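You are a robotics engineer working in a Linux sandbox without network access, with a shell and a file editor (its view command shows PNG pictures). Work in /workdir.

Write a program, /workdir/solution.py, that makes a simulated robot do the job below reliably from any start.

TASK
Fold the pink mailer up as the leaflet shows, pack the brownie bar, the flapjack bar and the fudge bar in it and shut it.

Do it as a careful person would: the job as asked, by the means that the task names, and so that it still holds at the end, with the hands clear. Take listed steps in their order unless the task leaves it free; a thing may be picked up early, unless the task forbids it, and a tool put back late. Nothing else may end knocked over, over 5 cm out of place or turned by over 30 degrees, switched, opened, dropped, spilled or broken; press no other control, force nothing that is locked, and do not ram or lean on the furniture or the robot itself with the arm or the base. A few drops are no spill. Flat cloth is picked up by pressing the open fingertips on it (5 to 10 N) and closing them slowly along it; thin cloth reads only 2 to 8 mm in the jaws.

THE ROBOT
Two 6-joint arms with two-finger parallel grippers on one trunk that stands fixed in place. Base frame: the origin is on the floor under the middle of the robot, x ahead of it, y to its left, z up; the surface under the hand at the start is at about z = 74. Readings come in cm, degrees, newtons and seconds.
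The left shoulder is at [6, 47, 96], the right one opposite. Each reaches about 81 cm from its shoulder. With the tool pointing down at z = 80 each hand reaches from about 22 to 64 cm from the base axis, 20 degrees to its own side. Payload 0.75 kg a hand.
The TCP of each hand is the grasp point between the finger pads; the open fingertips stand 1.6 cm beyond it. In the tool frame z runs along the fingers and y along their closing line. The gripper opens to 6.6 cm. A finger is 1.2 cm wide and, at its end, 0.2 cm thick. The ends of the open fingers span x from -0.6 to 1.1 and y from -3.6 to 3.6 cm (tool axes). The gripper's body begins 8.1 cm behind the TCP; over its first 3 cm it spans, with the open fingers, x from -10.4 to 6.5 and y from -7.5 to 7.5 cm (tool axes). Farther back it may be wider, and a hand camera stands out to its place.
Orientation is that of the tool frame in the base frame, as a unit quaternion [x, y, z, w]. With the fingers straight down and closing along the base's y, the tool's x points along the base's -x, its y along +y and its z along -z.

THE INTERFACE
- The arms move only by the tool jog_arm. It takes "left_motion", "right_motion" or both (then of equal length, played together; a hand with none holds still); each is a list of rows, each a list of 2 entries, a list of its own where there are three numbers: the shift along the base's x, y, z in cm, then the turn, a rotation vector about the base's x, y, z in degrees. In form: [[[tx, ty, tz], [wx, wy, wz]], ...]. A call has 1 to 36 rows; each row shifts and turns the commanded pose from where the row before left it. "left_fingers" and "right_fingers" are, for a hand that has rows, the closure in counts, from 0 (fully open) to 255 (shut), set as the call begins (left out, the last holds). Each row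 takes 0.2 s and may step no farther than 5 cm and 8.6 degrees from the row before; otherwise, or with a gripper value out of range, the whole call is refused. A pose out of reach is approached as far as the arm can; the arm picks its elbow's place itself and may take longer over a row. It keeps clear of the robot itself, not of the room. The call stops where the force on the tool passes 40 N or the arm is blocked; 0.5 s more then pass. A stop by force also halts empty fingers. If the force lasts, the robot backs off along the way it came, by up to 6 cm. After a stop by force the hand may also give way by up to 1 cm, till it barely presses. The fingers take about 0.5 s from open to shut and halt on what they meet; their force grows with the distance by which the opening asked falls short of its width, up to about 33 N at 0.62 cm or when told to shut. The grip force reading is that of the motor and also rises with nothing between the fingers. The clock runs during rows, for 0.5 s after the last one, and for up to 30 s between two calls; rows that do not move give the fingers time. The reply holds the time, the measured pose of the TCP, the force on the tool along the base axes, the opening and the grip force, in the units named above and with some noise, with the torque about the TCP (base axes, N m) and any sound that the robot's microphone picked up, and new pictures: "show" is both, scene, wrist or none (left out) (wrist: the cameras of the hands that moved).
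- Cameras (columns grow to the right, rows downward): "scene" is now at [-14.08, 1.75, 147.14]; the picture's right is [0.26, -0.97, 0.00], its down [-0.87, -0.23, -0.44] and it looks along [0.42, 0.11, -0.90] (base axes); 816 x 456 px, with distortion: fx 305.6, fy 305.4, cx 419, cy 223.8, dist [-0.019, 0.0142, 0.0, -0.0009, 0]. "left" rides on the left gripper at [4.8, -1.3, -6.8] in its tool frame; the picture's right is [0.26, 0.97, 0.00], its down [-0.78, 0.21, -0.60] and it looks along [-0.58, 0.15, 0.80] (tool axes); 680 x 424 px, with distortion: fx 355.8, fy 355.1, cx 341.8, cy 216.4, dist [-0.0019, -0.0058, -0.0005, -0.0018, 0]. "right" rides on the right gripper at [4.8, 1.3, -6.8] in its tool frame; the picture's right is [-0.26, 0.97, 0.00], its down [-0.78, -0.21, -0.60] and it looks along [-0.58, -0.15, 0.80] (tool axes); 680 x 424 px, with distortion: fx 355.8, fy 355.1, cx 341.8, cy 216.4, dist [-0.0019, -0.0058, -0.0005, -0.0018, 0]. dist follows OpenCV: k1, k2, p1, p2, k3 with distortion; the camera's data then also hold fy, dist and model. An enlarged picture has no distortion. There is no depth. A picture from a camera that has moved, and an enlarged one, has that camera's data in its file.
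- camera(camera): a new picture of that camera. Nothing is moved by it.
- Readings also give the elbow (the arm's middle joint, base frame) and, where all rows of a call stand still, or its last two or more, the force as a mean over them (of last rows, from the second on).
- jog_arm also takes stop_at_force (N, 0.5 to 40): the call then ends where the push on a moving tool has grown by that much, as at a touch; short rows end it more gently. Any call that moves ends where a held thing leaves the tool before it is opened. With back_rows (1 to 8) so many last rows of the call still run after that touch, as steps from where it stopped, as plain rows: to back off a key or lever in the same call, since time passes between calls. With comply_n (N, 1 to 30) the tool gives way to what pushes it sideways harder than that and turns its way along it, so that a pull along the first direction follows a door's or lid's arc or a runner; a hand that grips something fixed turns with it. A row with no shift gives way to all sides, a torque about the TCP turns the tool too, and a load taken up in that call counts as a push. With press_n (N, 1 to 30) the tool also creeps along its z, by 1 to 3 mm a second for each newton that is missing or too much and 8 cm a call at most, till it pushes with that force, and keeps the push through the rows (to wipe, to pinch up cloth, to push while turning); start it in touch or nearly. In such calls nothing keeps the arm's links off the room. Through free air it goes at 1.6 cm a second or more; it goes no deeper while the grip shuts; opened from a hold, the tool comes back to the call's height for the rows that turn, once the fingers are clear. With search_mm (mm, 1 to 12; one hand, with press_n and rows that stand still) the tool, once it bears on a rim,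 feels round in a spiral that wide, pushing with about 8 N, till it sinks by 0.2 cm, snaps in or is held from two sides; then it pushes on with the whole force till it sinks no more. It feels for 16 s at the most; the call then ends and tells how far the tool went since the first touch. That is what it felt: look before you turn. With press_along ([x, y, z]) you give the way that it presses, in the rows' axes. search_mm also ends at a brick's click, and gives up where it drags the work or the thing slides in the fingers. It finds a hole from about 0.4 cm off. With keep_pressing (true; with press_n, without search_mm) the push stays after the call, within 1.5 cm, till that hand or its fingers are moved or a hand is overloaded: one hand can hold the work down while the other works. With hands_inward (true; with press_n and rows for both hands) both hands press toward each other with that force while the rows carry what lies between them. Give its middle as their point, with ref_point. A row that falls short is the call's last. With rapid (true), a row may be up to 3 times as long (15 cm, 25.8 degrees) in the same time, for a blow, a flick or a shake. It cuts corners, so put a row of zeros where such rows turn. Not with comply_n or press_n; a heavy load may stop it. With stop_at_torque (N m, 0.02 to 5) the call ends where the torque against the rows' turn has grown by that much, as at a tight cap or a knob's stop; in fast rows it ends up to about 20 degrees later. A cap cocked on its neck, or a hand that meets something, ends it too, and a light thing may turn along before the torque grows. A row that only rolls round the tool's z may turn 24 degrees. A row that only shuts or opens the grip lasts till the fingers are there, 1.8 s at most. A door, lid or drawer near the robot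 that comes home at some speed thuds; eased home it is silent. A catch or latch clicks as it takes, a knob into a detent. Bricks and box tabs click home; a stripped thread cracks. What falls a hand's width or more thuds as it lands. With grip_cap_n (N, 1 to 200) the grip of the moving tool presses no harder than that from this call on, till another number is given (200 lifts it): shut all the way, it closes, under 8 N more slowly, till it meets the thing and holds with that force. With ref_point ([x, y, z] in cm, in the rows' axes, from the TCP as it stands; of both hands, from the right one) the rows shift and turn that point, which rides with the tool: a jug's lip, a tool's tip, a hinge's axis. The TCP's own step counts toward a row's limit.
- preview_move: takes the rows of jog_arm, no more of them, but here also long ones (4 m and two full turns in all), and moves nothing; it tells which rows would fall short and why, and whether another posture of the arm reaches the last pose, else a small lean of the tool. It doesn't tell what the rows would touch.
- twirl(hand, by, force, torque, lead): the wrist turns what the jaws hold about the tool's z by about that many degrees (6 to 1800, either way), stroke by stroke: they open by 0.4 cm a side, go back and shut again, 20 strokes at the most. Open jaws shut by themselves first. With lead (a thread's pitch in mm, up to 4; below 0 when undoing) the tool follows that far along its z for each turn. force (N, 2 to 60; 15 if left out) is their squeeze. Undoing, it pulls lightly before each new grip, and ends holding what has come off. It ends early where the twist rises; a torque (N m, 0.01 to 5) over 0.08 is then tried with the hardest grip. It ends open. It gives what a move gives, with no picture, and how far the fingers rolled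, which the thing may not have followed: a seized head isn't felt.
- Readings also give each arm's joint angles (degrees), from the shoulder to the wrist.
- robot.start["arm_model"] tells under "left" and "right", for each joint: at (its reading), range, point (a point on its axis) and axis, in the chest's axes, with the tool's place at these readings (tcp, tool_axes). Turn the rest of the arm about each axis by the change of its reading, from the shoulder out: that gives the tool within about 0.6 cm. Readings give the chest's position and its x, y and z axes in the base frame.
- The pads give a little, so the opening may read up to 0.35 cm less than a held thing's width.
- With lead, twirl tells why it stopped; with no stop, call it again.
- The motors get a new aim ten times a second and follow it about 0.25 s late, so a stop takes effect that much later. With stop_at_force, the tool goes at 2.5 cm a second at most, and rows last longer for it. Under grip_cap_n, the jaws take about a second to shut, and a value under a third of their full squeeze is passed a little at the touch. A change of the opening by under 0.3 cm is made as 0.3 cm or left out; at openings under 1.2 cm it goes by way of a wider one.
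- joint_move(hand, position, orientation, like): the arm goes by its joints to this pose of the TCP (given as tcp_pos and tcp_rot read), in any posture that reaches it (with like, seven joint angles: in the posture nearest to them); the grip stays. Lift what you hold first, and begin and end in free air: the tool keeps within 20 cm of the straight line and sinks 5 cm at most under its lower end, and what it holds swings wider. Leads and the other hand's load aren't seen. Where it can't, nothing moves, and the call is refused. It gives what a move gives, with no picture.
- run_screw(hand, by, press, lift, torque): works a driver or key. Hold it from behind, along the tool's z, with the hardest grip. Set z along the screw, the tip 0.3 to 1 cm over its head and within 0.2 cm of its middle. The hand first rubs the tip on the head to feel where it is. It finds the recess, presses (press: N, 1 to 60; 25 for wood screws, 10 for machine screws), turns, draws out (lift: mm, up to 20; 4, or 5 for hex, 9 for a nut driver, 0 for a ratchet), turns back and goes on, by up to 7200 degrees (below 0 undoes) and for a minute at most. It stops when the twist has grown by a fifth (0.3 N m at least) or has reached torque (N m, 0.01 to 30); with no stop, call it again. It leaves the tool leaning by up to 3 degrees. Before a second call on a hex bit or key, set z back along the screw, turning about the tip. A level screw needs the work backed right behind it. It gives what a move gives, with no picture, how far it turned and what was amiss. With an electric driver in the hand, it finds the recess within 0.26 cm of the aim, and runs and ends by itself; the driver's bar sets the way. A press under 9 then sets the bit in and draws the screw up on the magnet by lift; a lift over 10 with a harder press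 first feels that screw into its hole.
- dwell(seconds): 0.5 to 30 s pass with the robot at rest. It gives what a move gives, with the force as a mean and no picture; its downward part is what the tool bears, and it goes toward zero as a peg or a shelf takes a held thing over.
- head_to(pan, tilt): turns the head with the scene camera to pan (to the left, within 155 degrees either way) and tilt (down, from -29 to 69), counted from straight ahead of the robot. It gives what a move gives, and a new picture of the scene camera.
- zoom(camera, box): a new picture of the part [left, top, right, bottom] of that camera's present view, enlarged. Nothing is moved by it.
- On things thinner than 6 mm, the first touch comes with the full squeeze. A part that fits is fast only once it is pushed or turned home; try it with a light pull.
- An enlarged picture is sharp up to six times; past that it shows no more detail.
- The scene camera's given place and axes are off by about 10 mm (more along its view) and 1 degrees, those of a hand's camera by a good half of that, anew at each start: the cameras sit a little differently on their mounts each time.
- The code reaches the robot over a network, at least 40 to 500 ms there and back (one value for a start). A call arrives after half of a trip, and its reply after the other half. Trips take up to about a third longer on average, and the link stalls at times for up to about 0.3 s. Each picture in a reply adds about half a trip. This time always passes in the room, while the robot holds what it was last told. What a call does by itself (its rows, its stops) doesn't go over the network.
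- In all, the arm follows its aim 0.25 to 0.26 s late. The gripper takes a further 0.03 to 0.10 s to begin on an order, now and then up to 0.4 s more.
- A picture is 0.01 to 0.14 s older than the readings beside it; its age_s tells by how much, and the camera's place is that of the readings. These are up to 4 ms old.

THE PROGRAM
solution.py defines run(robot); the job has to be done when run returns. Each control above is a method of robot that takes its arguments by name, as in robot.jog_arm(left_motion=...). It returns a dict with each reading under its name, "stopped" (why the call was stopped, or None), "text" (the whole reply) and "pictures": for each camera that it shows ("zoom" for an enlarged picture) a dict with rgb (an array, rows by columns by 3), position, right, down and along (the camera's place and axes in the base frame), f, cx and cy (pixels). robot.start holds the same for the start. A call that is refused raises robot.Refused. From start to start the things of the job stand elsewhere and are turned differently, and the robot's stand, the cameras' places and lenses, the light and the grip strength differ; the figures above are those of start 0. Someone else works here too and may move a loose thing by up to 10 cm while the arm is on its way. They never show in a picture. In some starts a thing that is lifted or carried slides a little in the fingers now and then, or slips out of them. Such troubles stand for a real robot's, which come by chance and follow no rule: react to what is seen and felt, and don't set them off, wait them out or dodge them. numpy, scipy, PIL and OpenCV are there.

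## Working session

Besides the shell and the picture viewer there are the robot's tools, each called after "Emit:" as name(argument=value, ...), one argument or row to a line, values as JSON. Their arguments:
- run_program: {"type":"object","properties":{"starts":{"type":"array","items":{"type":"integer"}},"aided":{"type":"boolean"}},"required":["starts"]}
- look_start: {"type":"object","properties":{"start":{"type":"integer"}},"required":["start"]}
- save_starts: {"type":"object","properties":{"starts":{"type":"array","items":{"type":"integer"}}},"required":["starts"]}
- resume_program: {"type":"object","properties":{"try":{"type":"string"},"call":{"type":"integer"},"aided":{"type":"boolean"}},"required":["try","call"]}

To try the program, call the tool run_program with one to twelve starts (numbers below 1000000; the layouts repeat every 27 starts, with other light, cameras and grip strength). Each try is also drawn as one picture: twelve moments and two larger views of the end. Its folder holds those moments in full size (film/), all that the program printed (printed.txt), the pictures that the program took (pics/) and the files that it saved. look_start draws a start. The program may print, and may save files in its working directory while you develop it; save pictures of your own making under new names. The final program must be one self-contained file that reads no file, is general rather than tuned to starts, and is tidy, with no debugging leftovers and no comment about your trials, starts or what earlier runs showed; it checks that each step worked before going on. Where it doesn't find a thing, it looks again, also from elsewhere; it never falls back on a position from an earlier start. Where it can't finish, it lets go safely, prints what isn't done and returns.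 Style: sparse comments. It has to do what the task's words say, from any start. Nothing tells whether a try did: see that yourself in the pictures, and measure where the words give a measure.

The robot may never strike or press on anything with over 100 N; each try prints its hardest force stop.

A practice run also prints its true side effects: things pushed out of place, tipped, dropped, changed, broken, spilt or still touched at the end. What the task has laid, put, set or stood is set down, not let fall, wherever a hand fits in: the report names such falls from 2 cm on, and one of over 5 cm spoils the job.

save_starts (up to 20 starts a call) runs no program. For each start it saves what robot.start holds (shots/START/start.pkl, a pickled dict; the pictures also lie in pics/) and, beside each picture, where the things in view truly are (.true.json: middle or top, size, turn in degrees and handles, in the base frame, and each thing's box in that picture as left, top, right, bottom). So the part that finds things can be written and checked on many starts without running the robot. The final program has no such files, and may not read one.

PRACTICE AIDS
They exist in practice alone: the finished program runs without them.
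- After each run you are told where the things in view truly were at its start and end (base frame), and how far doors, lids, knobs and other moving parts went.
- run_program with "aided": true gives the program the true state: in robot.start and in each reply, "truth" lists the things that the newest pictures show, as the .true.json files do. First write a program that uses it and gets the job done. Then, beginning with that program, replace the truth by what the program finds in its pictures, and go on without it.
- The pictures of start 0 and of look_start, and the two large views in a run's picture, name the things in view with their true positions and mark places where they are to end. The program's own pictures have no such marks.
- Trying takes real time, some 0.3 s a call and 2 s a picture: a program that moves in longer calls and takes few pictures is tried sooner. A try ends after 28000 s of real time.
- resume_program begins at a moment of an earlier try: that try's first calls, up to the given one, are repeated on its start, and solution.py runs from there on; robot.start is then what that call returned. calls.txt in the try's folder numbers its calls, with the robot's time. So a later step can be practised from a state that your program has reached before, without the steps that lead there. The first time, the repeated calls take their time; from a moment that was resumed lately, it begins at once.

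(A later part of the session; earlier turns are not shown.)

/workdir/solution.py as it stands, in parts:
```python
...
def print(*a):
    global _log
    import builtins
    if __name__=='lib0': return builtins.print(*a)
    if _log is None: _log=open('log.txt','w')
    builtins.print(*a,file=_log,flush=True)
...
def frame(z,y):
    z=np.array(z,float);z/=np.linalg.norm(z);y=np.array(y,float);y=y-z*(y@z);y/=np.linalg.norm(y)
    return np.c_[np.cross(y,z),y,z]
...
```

```bash
cd /workdir
cat > dev/p1_geom.py <<'E'
"""Folds the pink mailer as its leaflet shows, packs the three bars and shuts it.

Lengths are in cm and angles in degrees. The mailer's own frame has its origin under the middle
of its floor, X toward the lid, Y to the left and Z up.
"""
import itertools

import cv2
import numpy as np
from scipy.ndimage import map_coordinates, uniform_filter1d
from scipy.optimize import least_squares
from scipy.spatial.transform import Rotation

SIDE = {'left': 1, 'right': -1}
TABLE = 74.0
CARD = 0.15
OPEN = 6.6
TIP = np.array([0.25, 0.0, 1.6])
DOWN = np.diag([-1.0, 1.0, -1.0])


class Trouble(Exception):
    """A step that could not be brought to its end."""


# ---------------------------------------------------------------- geometry

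def vec(*v):
    return np.array(v, float)


def unit(v):
    return np.asarray(v, float) / np.linalg.norm(v)


def sind(a):
    return np.sin(np.radians(a))


def cosd(a):
    return np.cos(np.radians(a))


def rx(a):
    c, s = cosd(a), sind(a)
    return np.array([[1, 0, 0], [0, c, -s], [0, s, c]])


def ry(a):
    c, s = cosd(a), sind(a)
    return np.array([[c, 0, s], [0, 1, 0], [-s, 0, c]])


def rz(a):
    c, s = cosd(a), sind(a)
    return np.array([[c, -s, 0], [s, c, 0], [0, 0, 1]])


def turn(w):
    return cv2.Rodrigues(np.radians(np.asarray(w, float)))[0]


def turn_of(R):
    return Rotation.from_matrix(R).as_rotvec(degrees=True)


def wrap(a, period=360):
    return (a + period / 2) % period - period / 2


def tool_axes(z, y):
    """The tool's axes with the fingers along z and closing as nearly as may be along y."""
    z = unit(z)
    y = unit(np.asarray(y, float) - z * np.dot(y, z))
    return np.c_[np.cross(y, z), y, z]


# ---------------------------------------------------------------- the arms' kinematics

UPPER, UPPER_BEND, FORE, HAND = 30.585, 11.23, 30.0, 19.97
FLANGE = ry(-90) @ DOWN
JOINT_RANGE = np.array([[-175, 175], [-104, 70], [2, 178], [-175, 175], [-105, 126], [-175, 175]], float)


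def forward(hand, q):
    """TCP position and axes, and a point on each joint's axis with that axis."""
    s = SIDE[hand]
    shoulder = vec(6, 47 * s, 96)
    R = rz(-s * q[0])
    axes = [vec(0, 0, -s), R[:, 1], R[:, 1]]
    elbow = shoulder + UPPER * (R @ ry(q[1] + UPPER_BEND))[:, 2]
    R = R @ ry(q[1] + q[2] - 90)
    wrist = elbow + FORE * R[:, 0]
    axes.append(-s * R[:, 0])
    R = R @ rx(-s * q[3]) @ ry(q[4])
    axes += [R[:, 1], -s * R[:, 0]]
    points = np.array([shoulder, shoulder, elbow, elbow, wrist, wrist])
    return wrist + HAND * R[:, 0], R @ rx(-s * q[5]) @ FLANGE, points, np.array(axes)


def inverse(hand, p, R, near):
    """Joint angles for a TCP pose, in the posture nearest to the angles given."""
    s = SIDE[hand]
    w = p - HAND * R[:, 2] - vec(6, 47 * s, 96)
    d = np.linalg.norm(w)
    rise = np.degrees(np.arcsin(w[2] / d))
    a = np.degrees(np.arccos(np.clip((UPPER ** 2 + d * d - FORE ** 2) / (2 * UPPER * d), -1, 1)))
    b = np.degrees(np.arccos(np.clip((FORE ** 2 + d * d - UPPER ** 2) / (2 * FORE * d), -1, 1)))
    q0, q1 = -s * np.degrees(np.arctan2(w[1], w[0])), 90 - rise - a - UPPER_BEND
    q2 = b - rise + 90 - q1
    M = (rz(-s * q0) @ ry(q1 + q2 - 90)).T @ R @ FLANGE.T
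    pitch = np.degrees(np.arccos(np.clip(M[0, 0], -1, 1)))
    roll1 = -s * np.degrees(np.arctan2(M[1, 0], -M[2, 0]))
    roll2 = -s * np.degrees(np.arctan2(M[0, 1], M[0, 2]))
    wrists = [vec(near[3] + wrap(roll1 + k - near[3]), p, near[5] + wrap(roll2 + k - near[5]))
              for k, p in ((0, pitch), (180, -pitch))]
    return np.r_[q0, q1, q2, min(wrists, key=lambda c: np.abs(c - near[3:]).sum())]


# ---------------------------------------------------------------- the mailer

def mirrored(half):
    return half + [(x, -y) for x, y in reversed(half)]


def make_panels():
    """name: (parent, a point on the crease, the crease's axis, outline in the flat blank)."""
    panels = {
        'floor': (None, None, None, mirrored([(-6.1, 9.58), (6.1, 9.58)])),
        'front': ('floor', (-6.1, 0), (0, 1), mirrored([(-11.4, 0.3), (-12.4, 1.1), (-12.4, 9.35), (-6.1, 9.35)])),
        'back': ('floor', (6.1, 0), (0, -1), mirrored([(6.1, 9.35), (12.49, 9.35)])),
        'lid': ('back', (12.49, 0), (0, -1), mirrored([(12.49, 8.75), (24.42, 8.75)])),
        'tuck': ('lid', (24.42, 0), (0, -1),
                 mirrored([(24.42, 8.36), (28.2, 8.36), (29.1, 8.17), (29.75, 7.7), (30.2, 7.0), (30.37, 6.1)])),
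    }
    ear = [(6.25, 9.35), (6.25, 14.6), (6.6, 14.95), (10.65, 14.95), (12.0, 12.45), (12.27, 9.35)]
    for hand, s in SIDE.items():
        for name, parent, y, outline in (
                ('outer', 'floor', 9.58, [(-6.12, 9.58), (-6.12, 15.97), (6.12, 15.97), (6.12, 9.58)]),
                ('top', hand + ' outer', 15.97, [(-5.82, 15.97), (-5.8, 16.47), (5.8, 16.47), (5.82, 15.97)]),
                ('inner', hand + ' top', 16.47, [(-5.8, 16.47), (-5.52, 22.6), (5.52, 22.6), (5.8, 16.47)]),
                ('back ear', 'back', 9.35, ear),
                ('front ear', 'front', 9.35, [(-x, y) for x, y in reversed(ear)]),
                ('wing', 'lid', 8.75, [(12.56, 8.75), (12.96, 10.18), (13.84, 11.43), (14.85, 12.46),
                                       (17.72, 14.35), (22.0, 14.35), (23.87, 8.75)])):
            panels[f'{hand} {name}'] = (parent, (0, s * y), (s, 0), [(x, s * y) for x, y in outline[::s]])
    return panels


PANELS = make_panels()


def rim_samples(outline, spacing=0.7):
    """Points along a panel's outline and the outward direction at each."""
    corners = np.c_[outline, np.zeros(len(outline))]
    points, outward = [], []
    for a, b in zip(corners, np.roll(corners, -1, 0)):
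        n = int(np.linalg.norm(b - a) / spacing)
        points += [a + (b - a) * (k + 0.5) / n for k in range(n)]
        outward += [np.cross(vec(0, 0, 1), unit(b - a))] * n
    return np.array(points), np.array(outward)


RIMS = {name: rim_samples(panel[3]) for name, panel in PANELS.items()}


class Mailer:
    """Where the mailer lies and how far each crease is folded."""

    def __init__(self, x, y, yaw, folds=None):
        self.x, self.y, self.yaw = x, y, yaw
        self.folds = dict.fromkeys(list(PANELS)[1:], 0.0) | (folds or {})

    def changed(self, shift=(0, 0, 0), folds=None):
        return Mailer(self.x + shift[0], self.y + shift[1], self.yaw + shift[2], self.folds | (folds or {}))

    @property
    def axes(self):
        return rz(self.yaw)

    def to_base(self, p):
        return vec(self.x, self.y, TABLE) + np.asarray(p, float) @ self.axes.T

    def from_base(self, p):
        return (np.asarray(p, float) - vec(self.x, self.y, TABLE)) @ self.axes

    def frames(self):
        """For each panel the turn and shift that take it from the flat blank to the base frame."""
        frames = {'floor': (self.axes, vec(self.x, self.y, TABLE + CARD / 2))}
        for name, (parent, pivot, axis, _) in PANELS.items():
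            if parent:
                R, t = frames[parent]
                fold, pivot = turn(vec(*axis, 0) * self.folds[name]), vec(*pivot, 0)
                frames[name] = (R @ fold, t + R @ (pivot - fold @ pivot))
        return frames

    def outlines(self):
        return {name: np.array(PANELS[name][3]) @ R[:, :2].T + t for name, (R, t) in self.frames().items()}

    def rim(self, eye):
        """The rims of the faces that are turned toward the eye, with their outward directions."""
        points, outward = [], []
        for name, (R, t) in self.frames().items():
            p = RIMS[name][0] @ R.T + t
            points.append(p + R[:, 2] * CARD / 2 * np.sign(R[:, 2] @ (eye - p[0])))
            outward.append(RIMS[name][1] @ R.T)
        return np.concatenate(points), np.concatenate(outward)
E
cat > dev/p2_vision.py <<'E'


# ---------------------------------------------------------------- pictures

class Lens:
    """A camera's place (its axes are right, down and along) and its projection."""

    def __init__(self, position, axes, focal, centre, dist):
        self.position, self.axes, self.focal, self.centre, self.dist = position, axes, focal, centre, dist

    @staticmethod
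    def of(pic):
        axes = Rotation.from_matrix(np.c_[pic['right'], pic['down'], pic['along']]).as_matrix()
        dist = pic.get('dist')
        return Lens(vec(*pic['position']), axes, vec(pic['f'], pic.get('fy') or pic['f']),
                    vec(pic['cx'], pic['cy']), np.zeros(5) if dist is None else vec(*dist))

    def placed(self, position, axes):
        return Lens(position, axes, self.focal, self.centre, self.dist)

    def nudged(self, x):
        return self.placed(self.position + x[:3], turn(x[3:6]) @ self.axes)

    def depth(self, points):
        return (points - self.position) @ self.axes[:, 2]

    def project(self, points):
        p = (np.atleast_2d(points) - self.position) @ self.axes
        x, y = np.clip(p[:, :2] / np.maximum(p[:, 2:], 0.5), -50, 50).T
        k1, k2, p1, p2, k3 = self.dist
        r2 = np.minimum(x * x + y * y, 3.0)
        gain = 1 + r2 * (k1 + r2 * (k2 + r2 * k3))
        bent = np.c_[x * gain + 2 * p1 * x * y + p2 * (r2 + 2 * x * x), y * gain + p1 * (r2 + 2 * y * y) + 2 * p2 * x * y]
        return bent * self.focal + self.centre

    def on_level(self, pixels, z):
        """Where the rays through these pixels meet the height z."""
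        K = np.array([[self.focal[0], 0, self.centre[0]], [0, self.focal[1], self.centre[1]], [0, 0, 1]])
        xy = cv2.undistortPoints(np.asarray(pixels, float).reshape(-1, 1, 2), K, self.dist).reshape(-1, 2)
        rays = np.c_[xy, np.ones(len(xy))] @ self.axes.T
        return self.position + rays * ((z - self.position[2]) / np.minimum(rays[:, 2:], -1e-3))


def ramp(v, low, high):
    return np.clip((v - low) / (high - low), 0, 1)


class Picture:
    """A picture with maps of what looks like pink card, like wood and like the black robot."""

    def __init__(self, pic):
        self.rgb = np.asarray(pic['rgb'])
        self.lens = Lens.of(pic)
        self.size = vec(*self.rgb.shape[1::-1])
        smooth = cv2.GaussianBlur(self.rgb.astype(np.float32), (0, 0), 0.9)
        log = np.log(smooth + 8)
        self.red, self.blue = log[..., 0] - log[..., 1], log[..., 2] - log[..., 1]
        self.bright = smooth.max(2)
        self.pink = ramp(self.blue, -0.3, -0.14) * ramp(self.red, 0.08, 0.15) * ramp(self.bright, 55, 85)
        self.wood = ramp(-self.blue, 0.16, 0.26) * ramp(self.bright, 45, 70)

    def inside(self, pixels, margin=3):
        return ((pixels > margin) & (pixels < self.size - 1 - margin)).all(-1)


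def sample(image, pixels):
    return map_coordinates(image, [pixels[..., 1], pixels[..., 0]], order=1, mode='nearest')


def fill(shape, lens, polygons):
    mask = np.zeros(shape, np.uint8)
    for polygon in polygons:
        if lens.depth(polygon).min() > 1:
            cv2.fillPoly(mask, [np.round(lens.project(polygon) * 8).astype(np.int32)], 255, shift=3)
    return mask


def find_rim(picture, lens, mailer, reach):
    """Finds the mailer's silhouette within reach pixels of where it is expected.

    Returns the indices of the rim points that were found, their pixels and the normals there.
    """
    points, outward = mailer.rim(lens.position)
    along = np.roll(points, -1, 0) - points
    along = np.where(np.abs((outward * np.roll(outward, -1, 0)).sum(1, keepdims=True)) > 0.9999,
                     along, points - np.roll(points, 1, 0))
    pixels = lens.project(points)
    tangent = lens.project(points + 0.05 * along) - pixels
    normal = np.c_[-tangent[:, 1], tangent[:, 0]] / (np.linalg.norm(tangent, axis=1, keepdims=True) + 1e-9)
    normal *= np.sign((normal * (lens.project(points + 0.05 * outward) - pixels)).sum(1, keepdims=True))
    mask = fill(picture.pink.shape, lens, mailer.outlines().values())
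    clear = (0.3 * lens.focal[0] / np.maximum(lens.depth(points), 1)).clip(3, 12)[:, None]
    free = (sample(mask, pixels + normal * clear) == 0) & (sample(mask, pixels + normal * 2 * clear) == 0)
    index = np.flatnonzero(free & picture.inside(pixels) & (lens.depth(points) > 3))
    if not len(index):
        return index, np.zeros((0, 2)), np.zeros((0, 2))
    steps = np.arange(-reach - 10, reach + 10.1, 0.5)
    line = pixels[index, None] + steps[:, None] * normal[index, None]
    pink = uniform_filter1d(sample(picture.pink, line), 5, axis=1)
    wood = uniform_filter1d(sample(picture.wood, line) * picture.inside(line, 1), 7, axis=1)
    score = (np.roll(pink, 4, 1) - np.roll(pink, -4, 1)) * np.roll(pink, 8, 1) * np.maximum(
        np.roll(wood, -8, 1), np.roll(wood, -14, 1))
    score *= (np.abs(steps) <= reach)
    best = (score * (1 - 0.4 * np.abs(steps) / reach)).argmax(1)
    rows = np.arange(len(index))
    window = np.clip(best[:, None] + np.arange(-5, 6), 0, len(steps) - 1)
    weight = score[rows[:, None], window].clip(0) ** 2 + 1e-9
    offset = (weight * steps[window]).sum(1) / weight.sum(1)
    good = score[rows, best] > 0.45
    index = index[good]
    return index, pixels[index] + offset[good, None] * normal[index], normal[index]


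def fit_rims(pictures, model, x, prior, reaches=(30, 16, 8, 4)):
    """Fits x so that the mailer's silhouette matches in all pictures.

    model(x) gives a (lens, mailer) for each picture and prior(x) further residuals. Returns x
    and for each picture the count of rim points that agree.
    """
    def misses(x, found):
        return [((lens.project(mailer.rim(lens.position)[0][index]) - pixels) * normal).sum(1)
                for (lens, mailer), (index, pixels, normal) in zip(model(x), found)]

    for reach in reaches:
        found = [find_rim(picture, lens, mailer, reach) for picture, (lens, mailer) in zip(pictures, model(x))]
        scale = max(reach / 4, 1.0)

        def residuals(x):
            miss = np.concatenate(misses(x, found)) / scale
            return np.r_[np.sign(miss) * np.sqrt(np.log1p(miss * miss)), prior(x)]

        x = least_squares(residuals, x, max_nfev=12, xtol=1e-4, ftol=1e-4).x
    return x, [int((np.abs(miss) < 2).sum()) for miss in misses(x, found)]


def finger_outline():
    """Points on the silhouette of the open fingers as a hand's camera sees it, with tangents."""
    points, tangents = [], []
    for s in (1, -1):
        corners = np.array([(1.47, 1.63, -1.9), (0.75, 0.16, 1.6), (0.75, 0, 1.6), (-0.25, 0, 1.6), (-1.46, 0.32, -1.9)])
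        corners[:, 1] = s * (corners[:, 1] + OPEN / 2)
        for a, b, n in zip(corners, corners[1:], (10, 2, 8, 10)):
            points += [a + (b - a) * (k + 0.5) / n for k in range(n)]
            tangents += [s * (b - a)] * n
    return np.array(points), np.array(tangents)


def fit_mount(picture, lens):
    """Corrects a hand camera's place in its tool frame by where the open fingers show."""
    points, tangents = finger_outline()

    def expected(lens):
        pixels = lens.project(points)
        t = lens.project(points + 0.01 * tangents) - pixels
        return pixels, np.c_[-t[:, 1], t[:, 0]] / np.linalg.norm(t, axis=1, keepdims=True)

    blurred = cv2.GaussianBlur(np.log(picture.bright + 25), (0, 0), 3)
    normal = expected(lens)[1]
    shifts = np.array(list(itertools.product(np.arange(-1.8, 1.9, 0.2), repeat=3)))
    pixels = lens.project((points - shifts[:, None]).reshape(-1, 3)).reshape(len(shifts), -1, 2)
    contrast = (sample(blurred, pixels + 7 * normal) - sample(blurred, pixels - 7 * normal)).mean(1)
    x = np.r_[shifts[contrast.argmax()], 0, 0, 0]
    for reach in (16, 10, 6, 4):
        pixels, normal = expected(lens.nudged(x))
        steps = np.arange(-reach, reach + 0.1, 0.25)
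        slope = np.gradient(sample(picture.bright, pixels[:, None] + steps[:, None] * normal[:, None]), axis=1)
        slope = uniform_filter1d(slope, 5, axis=1)
        edge, seen = pixels + steps[slope.argmax(1), None] * normal, slope.max(1) > 1.2

        def residuals(x):
            return np.r_[((lens.nudged(x).project(points) - edge) * normal).sum(1)[seen] / 0.5, x[:3] / 0.5, x[3:] / 0.4]

        result = least_squares(residuals, x, loss='soft_l1', f_scale=2)
        x = result.x
    return lens.nudged(x), int((np.abs(result.fun[:-6]) < 3).sum())
E
cat > dev/build.sh <<'E'
#!/bin/bash
cd /workdir; cat dev/p[0-9]_*.py > dev/sol.py
if [ -n "$1" ]; then cat dev/sol.py dev/debug.py "$@" > solution.py; else cp dev/sol.py solution.py; fi
E
chmod +x dev/build.sh; cat dev/p[0-9]_*.py > dev/sol.py
cat > /tmp/v.py <<'E'
import sys,pickle,time; sys.path.insert(0,'dev')
from sol import *
np.set_printoptions(precision=2,suppress=True,linewidth=200)
st,D=pickle.load(open('runs/011_start11/out.pkl','rb'))
M=Mailer(36.3,-4.7,-21);out=[]
def pose(r,h): return np.array(r[h+'_tcp_pos']),Rotation.from_quat(r[h+'_tcp_rot']).as_matrix()
for h in SIDE:
    P=Picture(st['pictures'][h]);p,R=pose(st,h)
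    mount,n=fit_mount(P,P.lens.placed((P.lens.position-p)@R,R.T@P.lens.axes));print(h,mount.position,n)
    for r in [st]+[d[1] for d in D]:
        if h not in r['pictures']: continue
        P=Picture(r['pictures'][h]);p,R=pose(r,h);t=time.time()
        def model(x):
            Q=turn(x[3:])@R; return [(mount.placed(p+x[:3]+Q@mount.position,Q@mount.axes),M)]
        x,n=fit_rims([P],model,np.zeros(6),lambda x:np.r_[x[:3]/1.5,x[3:]/4],(50,35,24,16,8,4))
        qr=np.delete(r[h+'_joint angles'],2);q=inverse(h,p,R,qr);qt=inverse(h,p+x[:3],turn(x[3:])@R,qr)
        print(qr.round(0),x,n,qt-q,round(time.time()-t,1));out.append((h,q,x,n[0]))
pickle.dump(out,open('/tmp/cal.pkl','wb'))
E
python3 /tmp/v.py
```

```text
left [ 5.26 -1.06 -7.11] 60
[56. 39. 45.  0. 97. 56.] [ 0.57  0.89 -0.88  6.85 -4.73  4.39] [68] [ 1.73  2.25 -1.9  -7.45  3.21  5.16] 0.1
[ 34.  14. 132.  81.  27. -43.] [-1.62 -1.44 -0.74  2.13  3.14 -5.88] [109] [  2.38   2.15  -3.18 -10.68   3.11   8.85] 0.1
[ 48.  10. 125.   9.  24.  35.] [ 0.01  0.02 -1.02  4.59  1.26 -1.97] [73] [ 0.78  2.78 -2.97 -4.78  4.36  2.73] 0.1
[ 40.  23. 112.  39.  40.  17.] [-0.79  0.15 -1.02  5.88  2.25 -3.16] [61] [ 1.73  2.45 -3.59 -8.28  4.9   6.93] 0.1
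[ 36.  24. 111.  43.  43.  11.] [-0.96  0.06 -1.03  6.05  2.97 -3.47] [53] [ 1.94  2.62 -3.93 -8.43  5.14  7.45] 0.1
[ 38.  23. 114.  43.  39.  30.] [-0.93  0.05 -0.9   5.2   3.22 -3.81] [36] [ 1.51  2.61 -3.88 -7.87  5.56  6.49] 0.1
[ 37.  23. 114.  43.  40.  30.] [-0.97  0.03 -0.88  5.44  3.24 -3.62] [34] [ 1.71  2.52 -3.85 -8.16  5.41  7.1 ] 0.1
[ 51.  24. 106.  13.  45.  57.] [ 0.35  0.53 -0.6   6.99  0.   -1.42] [46] [ 1.22  2.9  -4.42 -6.92  6.43  5.04] 0.1
[49. 32. 95. 17. 55. 52.] [ 0.3   0.83 -0.51  7.73 -0.79 -1.24] [49] [ 1.47  2.53 -4.19 -7.53  6.03  5.93] 0.1
[ 47.  15. 106.   8.  37.  80.] [ 0.02  0.17 -1.4   6.05 -0.12 -0.63] [82] [ 1.66  2.9  -2.7  -7.16  3.92  5.27] 0.1
[ 47.  12. 113.   0.  29.  85.] [ 0.24 -0.06 -1.3   5.02 -0.04 -0.6 ] [79] [ 1.3   3.   -2.68 -6.29  3.51  4.53] 0.1
[ 56.  18.  94. -10.  62. 174.] [ 1.18  0.81 -0.16  4.78 -3.99  1.92] [41] [ 0.87  1.64 -1.42 -6.65  2.58  4.86] 0.1
[ 56.  18.  94. -11.  63. 174.] [ 1.19  0.82 -0.12  4.66 -3.81  2.08] [42] [ 0.75  1.64 -1.5  -6.36  2.69  4.71] 0.1
[ 45.  20. 101.  13.  66.  86.] [ 0.65  1.55 -0.66  4.8  -1.6  -0.71] [12] [ 0.02  0.76 -0.13 -5.08  1.31  2.18] 0.1
[ 46.  19. 103.  14.  62.  87.] [-0.22  1.36  0.72  2.65 -0.84 -3.01] [4] [ 0.19 -1.61  0.65 -3.25  2.48 -0.68] 0.1
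[ 52.  28.  92.  -9.  57. 110.] [ 1.13  0.18 -0.02  7.21 -1.67  0.66] [30] [ 1.18  3.99 -6.3  -5.73  7.76  3.28] 0.1
[ 54.  30.  90. -13.  55. 114.] [ 1.09  0.22 -0.17  6.47 -3.22  0.92] [49] [ 1.4   3.44 -4.79 -6.61  6.05  4.22] 0.1
[ 42.  26. 120.  75.  34.  87.] [-1.64 -0.35  0.02 -0.76  1.71 -4.81] [18] [ 0.59  0.57 -0.4  -1.83  3.82 -0.84] 0.1
[ 38.  26. 121.  78.  37.  79.] [-1.87 -0.55 -0.7  -0.59  2.4  -4.97] [21] [ 0.97  1.97 -0.84 -1.73  3.77 -0.79] 0.1
right [ 4.18  1.36 -6.25] 60
[18. -5. 97.  0. 89. 18.] [-0.06 -0.5   0.49 -0.26  0.33  0.68] [20] [-0.7  -0.16 -0.75 -0.18  1.3  -1.38] 0.1
[42. 24. 94.  3. 65. 37.] [-0.01 -0.04 -0.14 -1.47 -0.4   0.89] [84] [ 0.6   0.48 -0.51 -1.51  0.7   0.42] 0.1
[ 49.   9. 112.   7.  49.   8.] [ 0.16 -0.04 -0.51 -1.37 -0.52  0.95] [97] [ 0.37  0.99 -0.44 -1.57  0.14  0.26] 0.1
[ 37.   7. 122.  26.  44.  47.] [-0.07  0.11 -0.53 -1.5  -0.71  1.62] [75] [ 1.02  0.91 -0.43 -2.13 -0.36  0.69] 0.1
[ 36.   5. 124.  24.  42.  47.] [-0.11  0.25 -0.22 -1.03  0.04  1.3 ] [69] [ 0.8   0.75 -0.77 -1.36  0.56  0.57] 0.1
[ 32.  16. 123.  52.  26. -37.] [-0.27  0.21 -0.23 -1.2  -0.04  1.03] [87] [ 0.82  0.29 -0.41 -2.85 -0.03  2.21] 0.1
[ 32.  17. 121.  47.  25. -24.] [-0.22  0.23 -0.17 -1.03 -0.26  1.29] [80] [ 0.72  0.25 -0.39 -2.36  0.08  1.38] 0.1
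[ 44.   7. 128.  35.  28.  10.] [ 0.03  0.18 -0.26 -1.1  -0.38  1.1 ] [108] [ 0.55  0.75 -0.83 -2.3   0.29  1.32] 0.1
[ 47.   7. 128.  32.  26.  13.] [ 0.07  0.18 -0.26 -0.98 -0.28  0.88] [104] [ 0.43  0.81 -0.84 -2.04  0.33  1.24] 0.1
[ 47.  14. 101.   6.  64.  69.] [-0.01  0.04 -0.59 -1.34 -0.99  1.23] [80] [ 0.85  0.72  0.07 -1.8  -0.51  0.36] 0.1
[45. 16. 99.  7. 66. 65.] [ 0.06  0.16 -0.24 -1.15 -0.5   0.76] [80] [ 0.65  0.76 -0.74 -1.3   0.41  0.49] 0.1
[ 34.   6. 125.  38.  43.  97.] [-0.14 -0.05 -0.51 -0.02 -1.14  1.67] [41] [ 0.21  0.36  0.73  0.5  -1.17 -2.64] 0.1
[ 35.   5. 126.  39.  42.  96.] [-0.11 -0.17 -0.52  0.25 -0.92  1.26] [41] [-0.15  0.33  0.95  1.17 -1.13 -3.11] 0.1
[ 48.  15. 104.  -1.  52. 170.] [-0.29 -0.05 -0.31 -0.56 -1.7   1.42] [75] [ 0.96 -0.45  1.49 -2.05 -1.71  0.59] 0.1
[ 48.  16. 104.  -0.  49. 173.] [-0.31  0.09 -0.19 -0.83 -1.74  1.81] [72] [ 1.15 -0.32  1.01 -2.28 -1.22  0.54] 0.1
[ 47.   7. 112.  -5.  47. 109.] [-0.1   0.27 -0.58 -1.67 -1.04  1.08] [66] [ 1.29  1.01 -0.1  -2.61 -0.25  1.55] 0.1
[ 48.   8. 110.  -8.  50. 119.] [-0.09  0.35 -0.55 -2.01 -1.    1.38] [64] [ 1.41  1.26 -0.5  -2.63  0.26  1.29] 0.1
[ 44.  17. 117.  -2.  40. 124.] [ 0.06  0.16 -0.26 -1.45 -0.97  1.61] [41] [ 0.96  0.7  -0.46 -2.53  0.11  1.1 ] 0.1
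[ 43.  16. 120.   4.  35. 118.] [ 0.03  0.09 -0.29 -1.38 -0.81  1.71] [35] [ 0.82  0.67 -0.41 -2.49  0.07  0.94] 0.1
```

```bash
cd /workdir; ls dev runs; cat dev/build.sh
```

```text
dev:
build.sh
kin.py
lib0.py
p1_geom.py
p2_vision.py
sheet.py
sol.py

runs:
002_start19
004_start19
005_start7
006_start7
007_start18
008_start7
009_start7
010_start7
011_start11
#!/bin/bash
cd /workdir; cat dev/p[0-9]_*.py > dev/sol.py
if [ -n "$1" ]; then cat dev/sol.py dev/debug.py "$@" > solution.py; else cp dev/sol.py solution.py; fi
```

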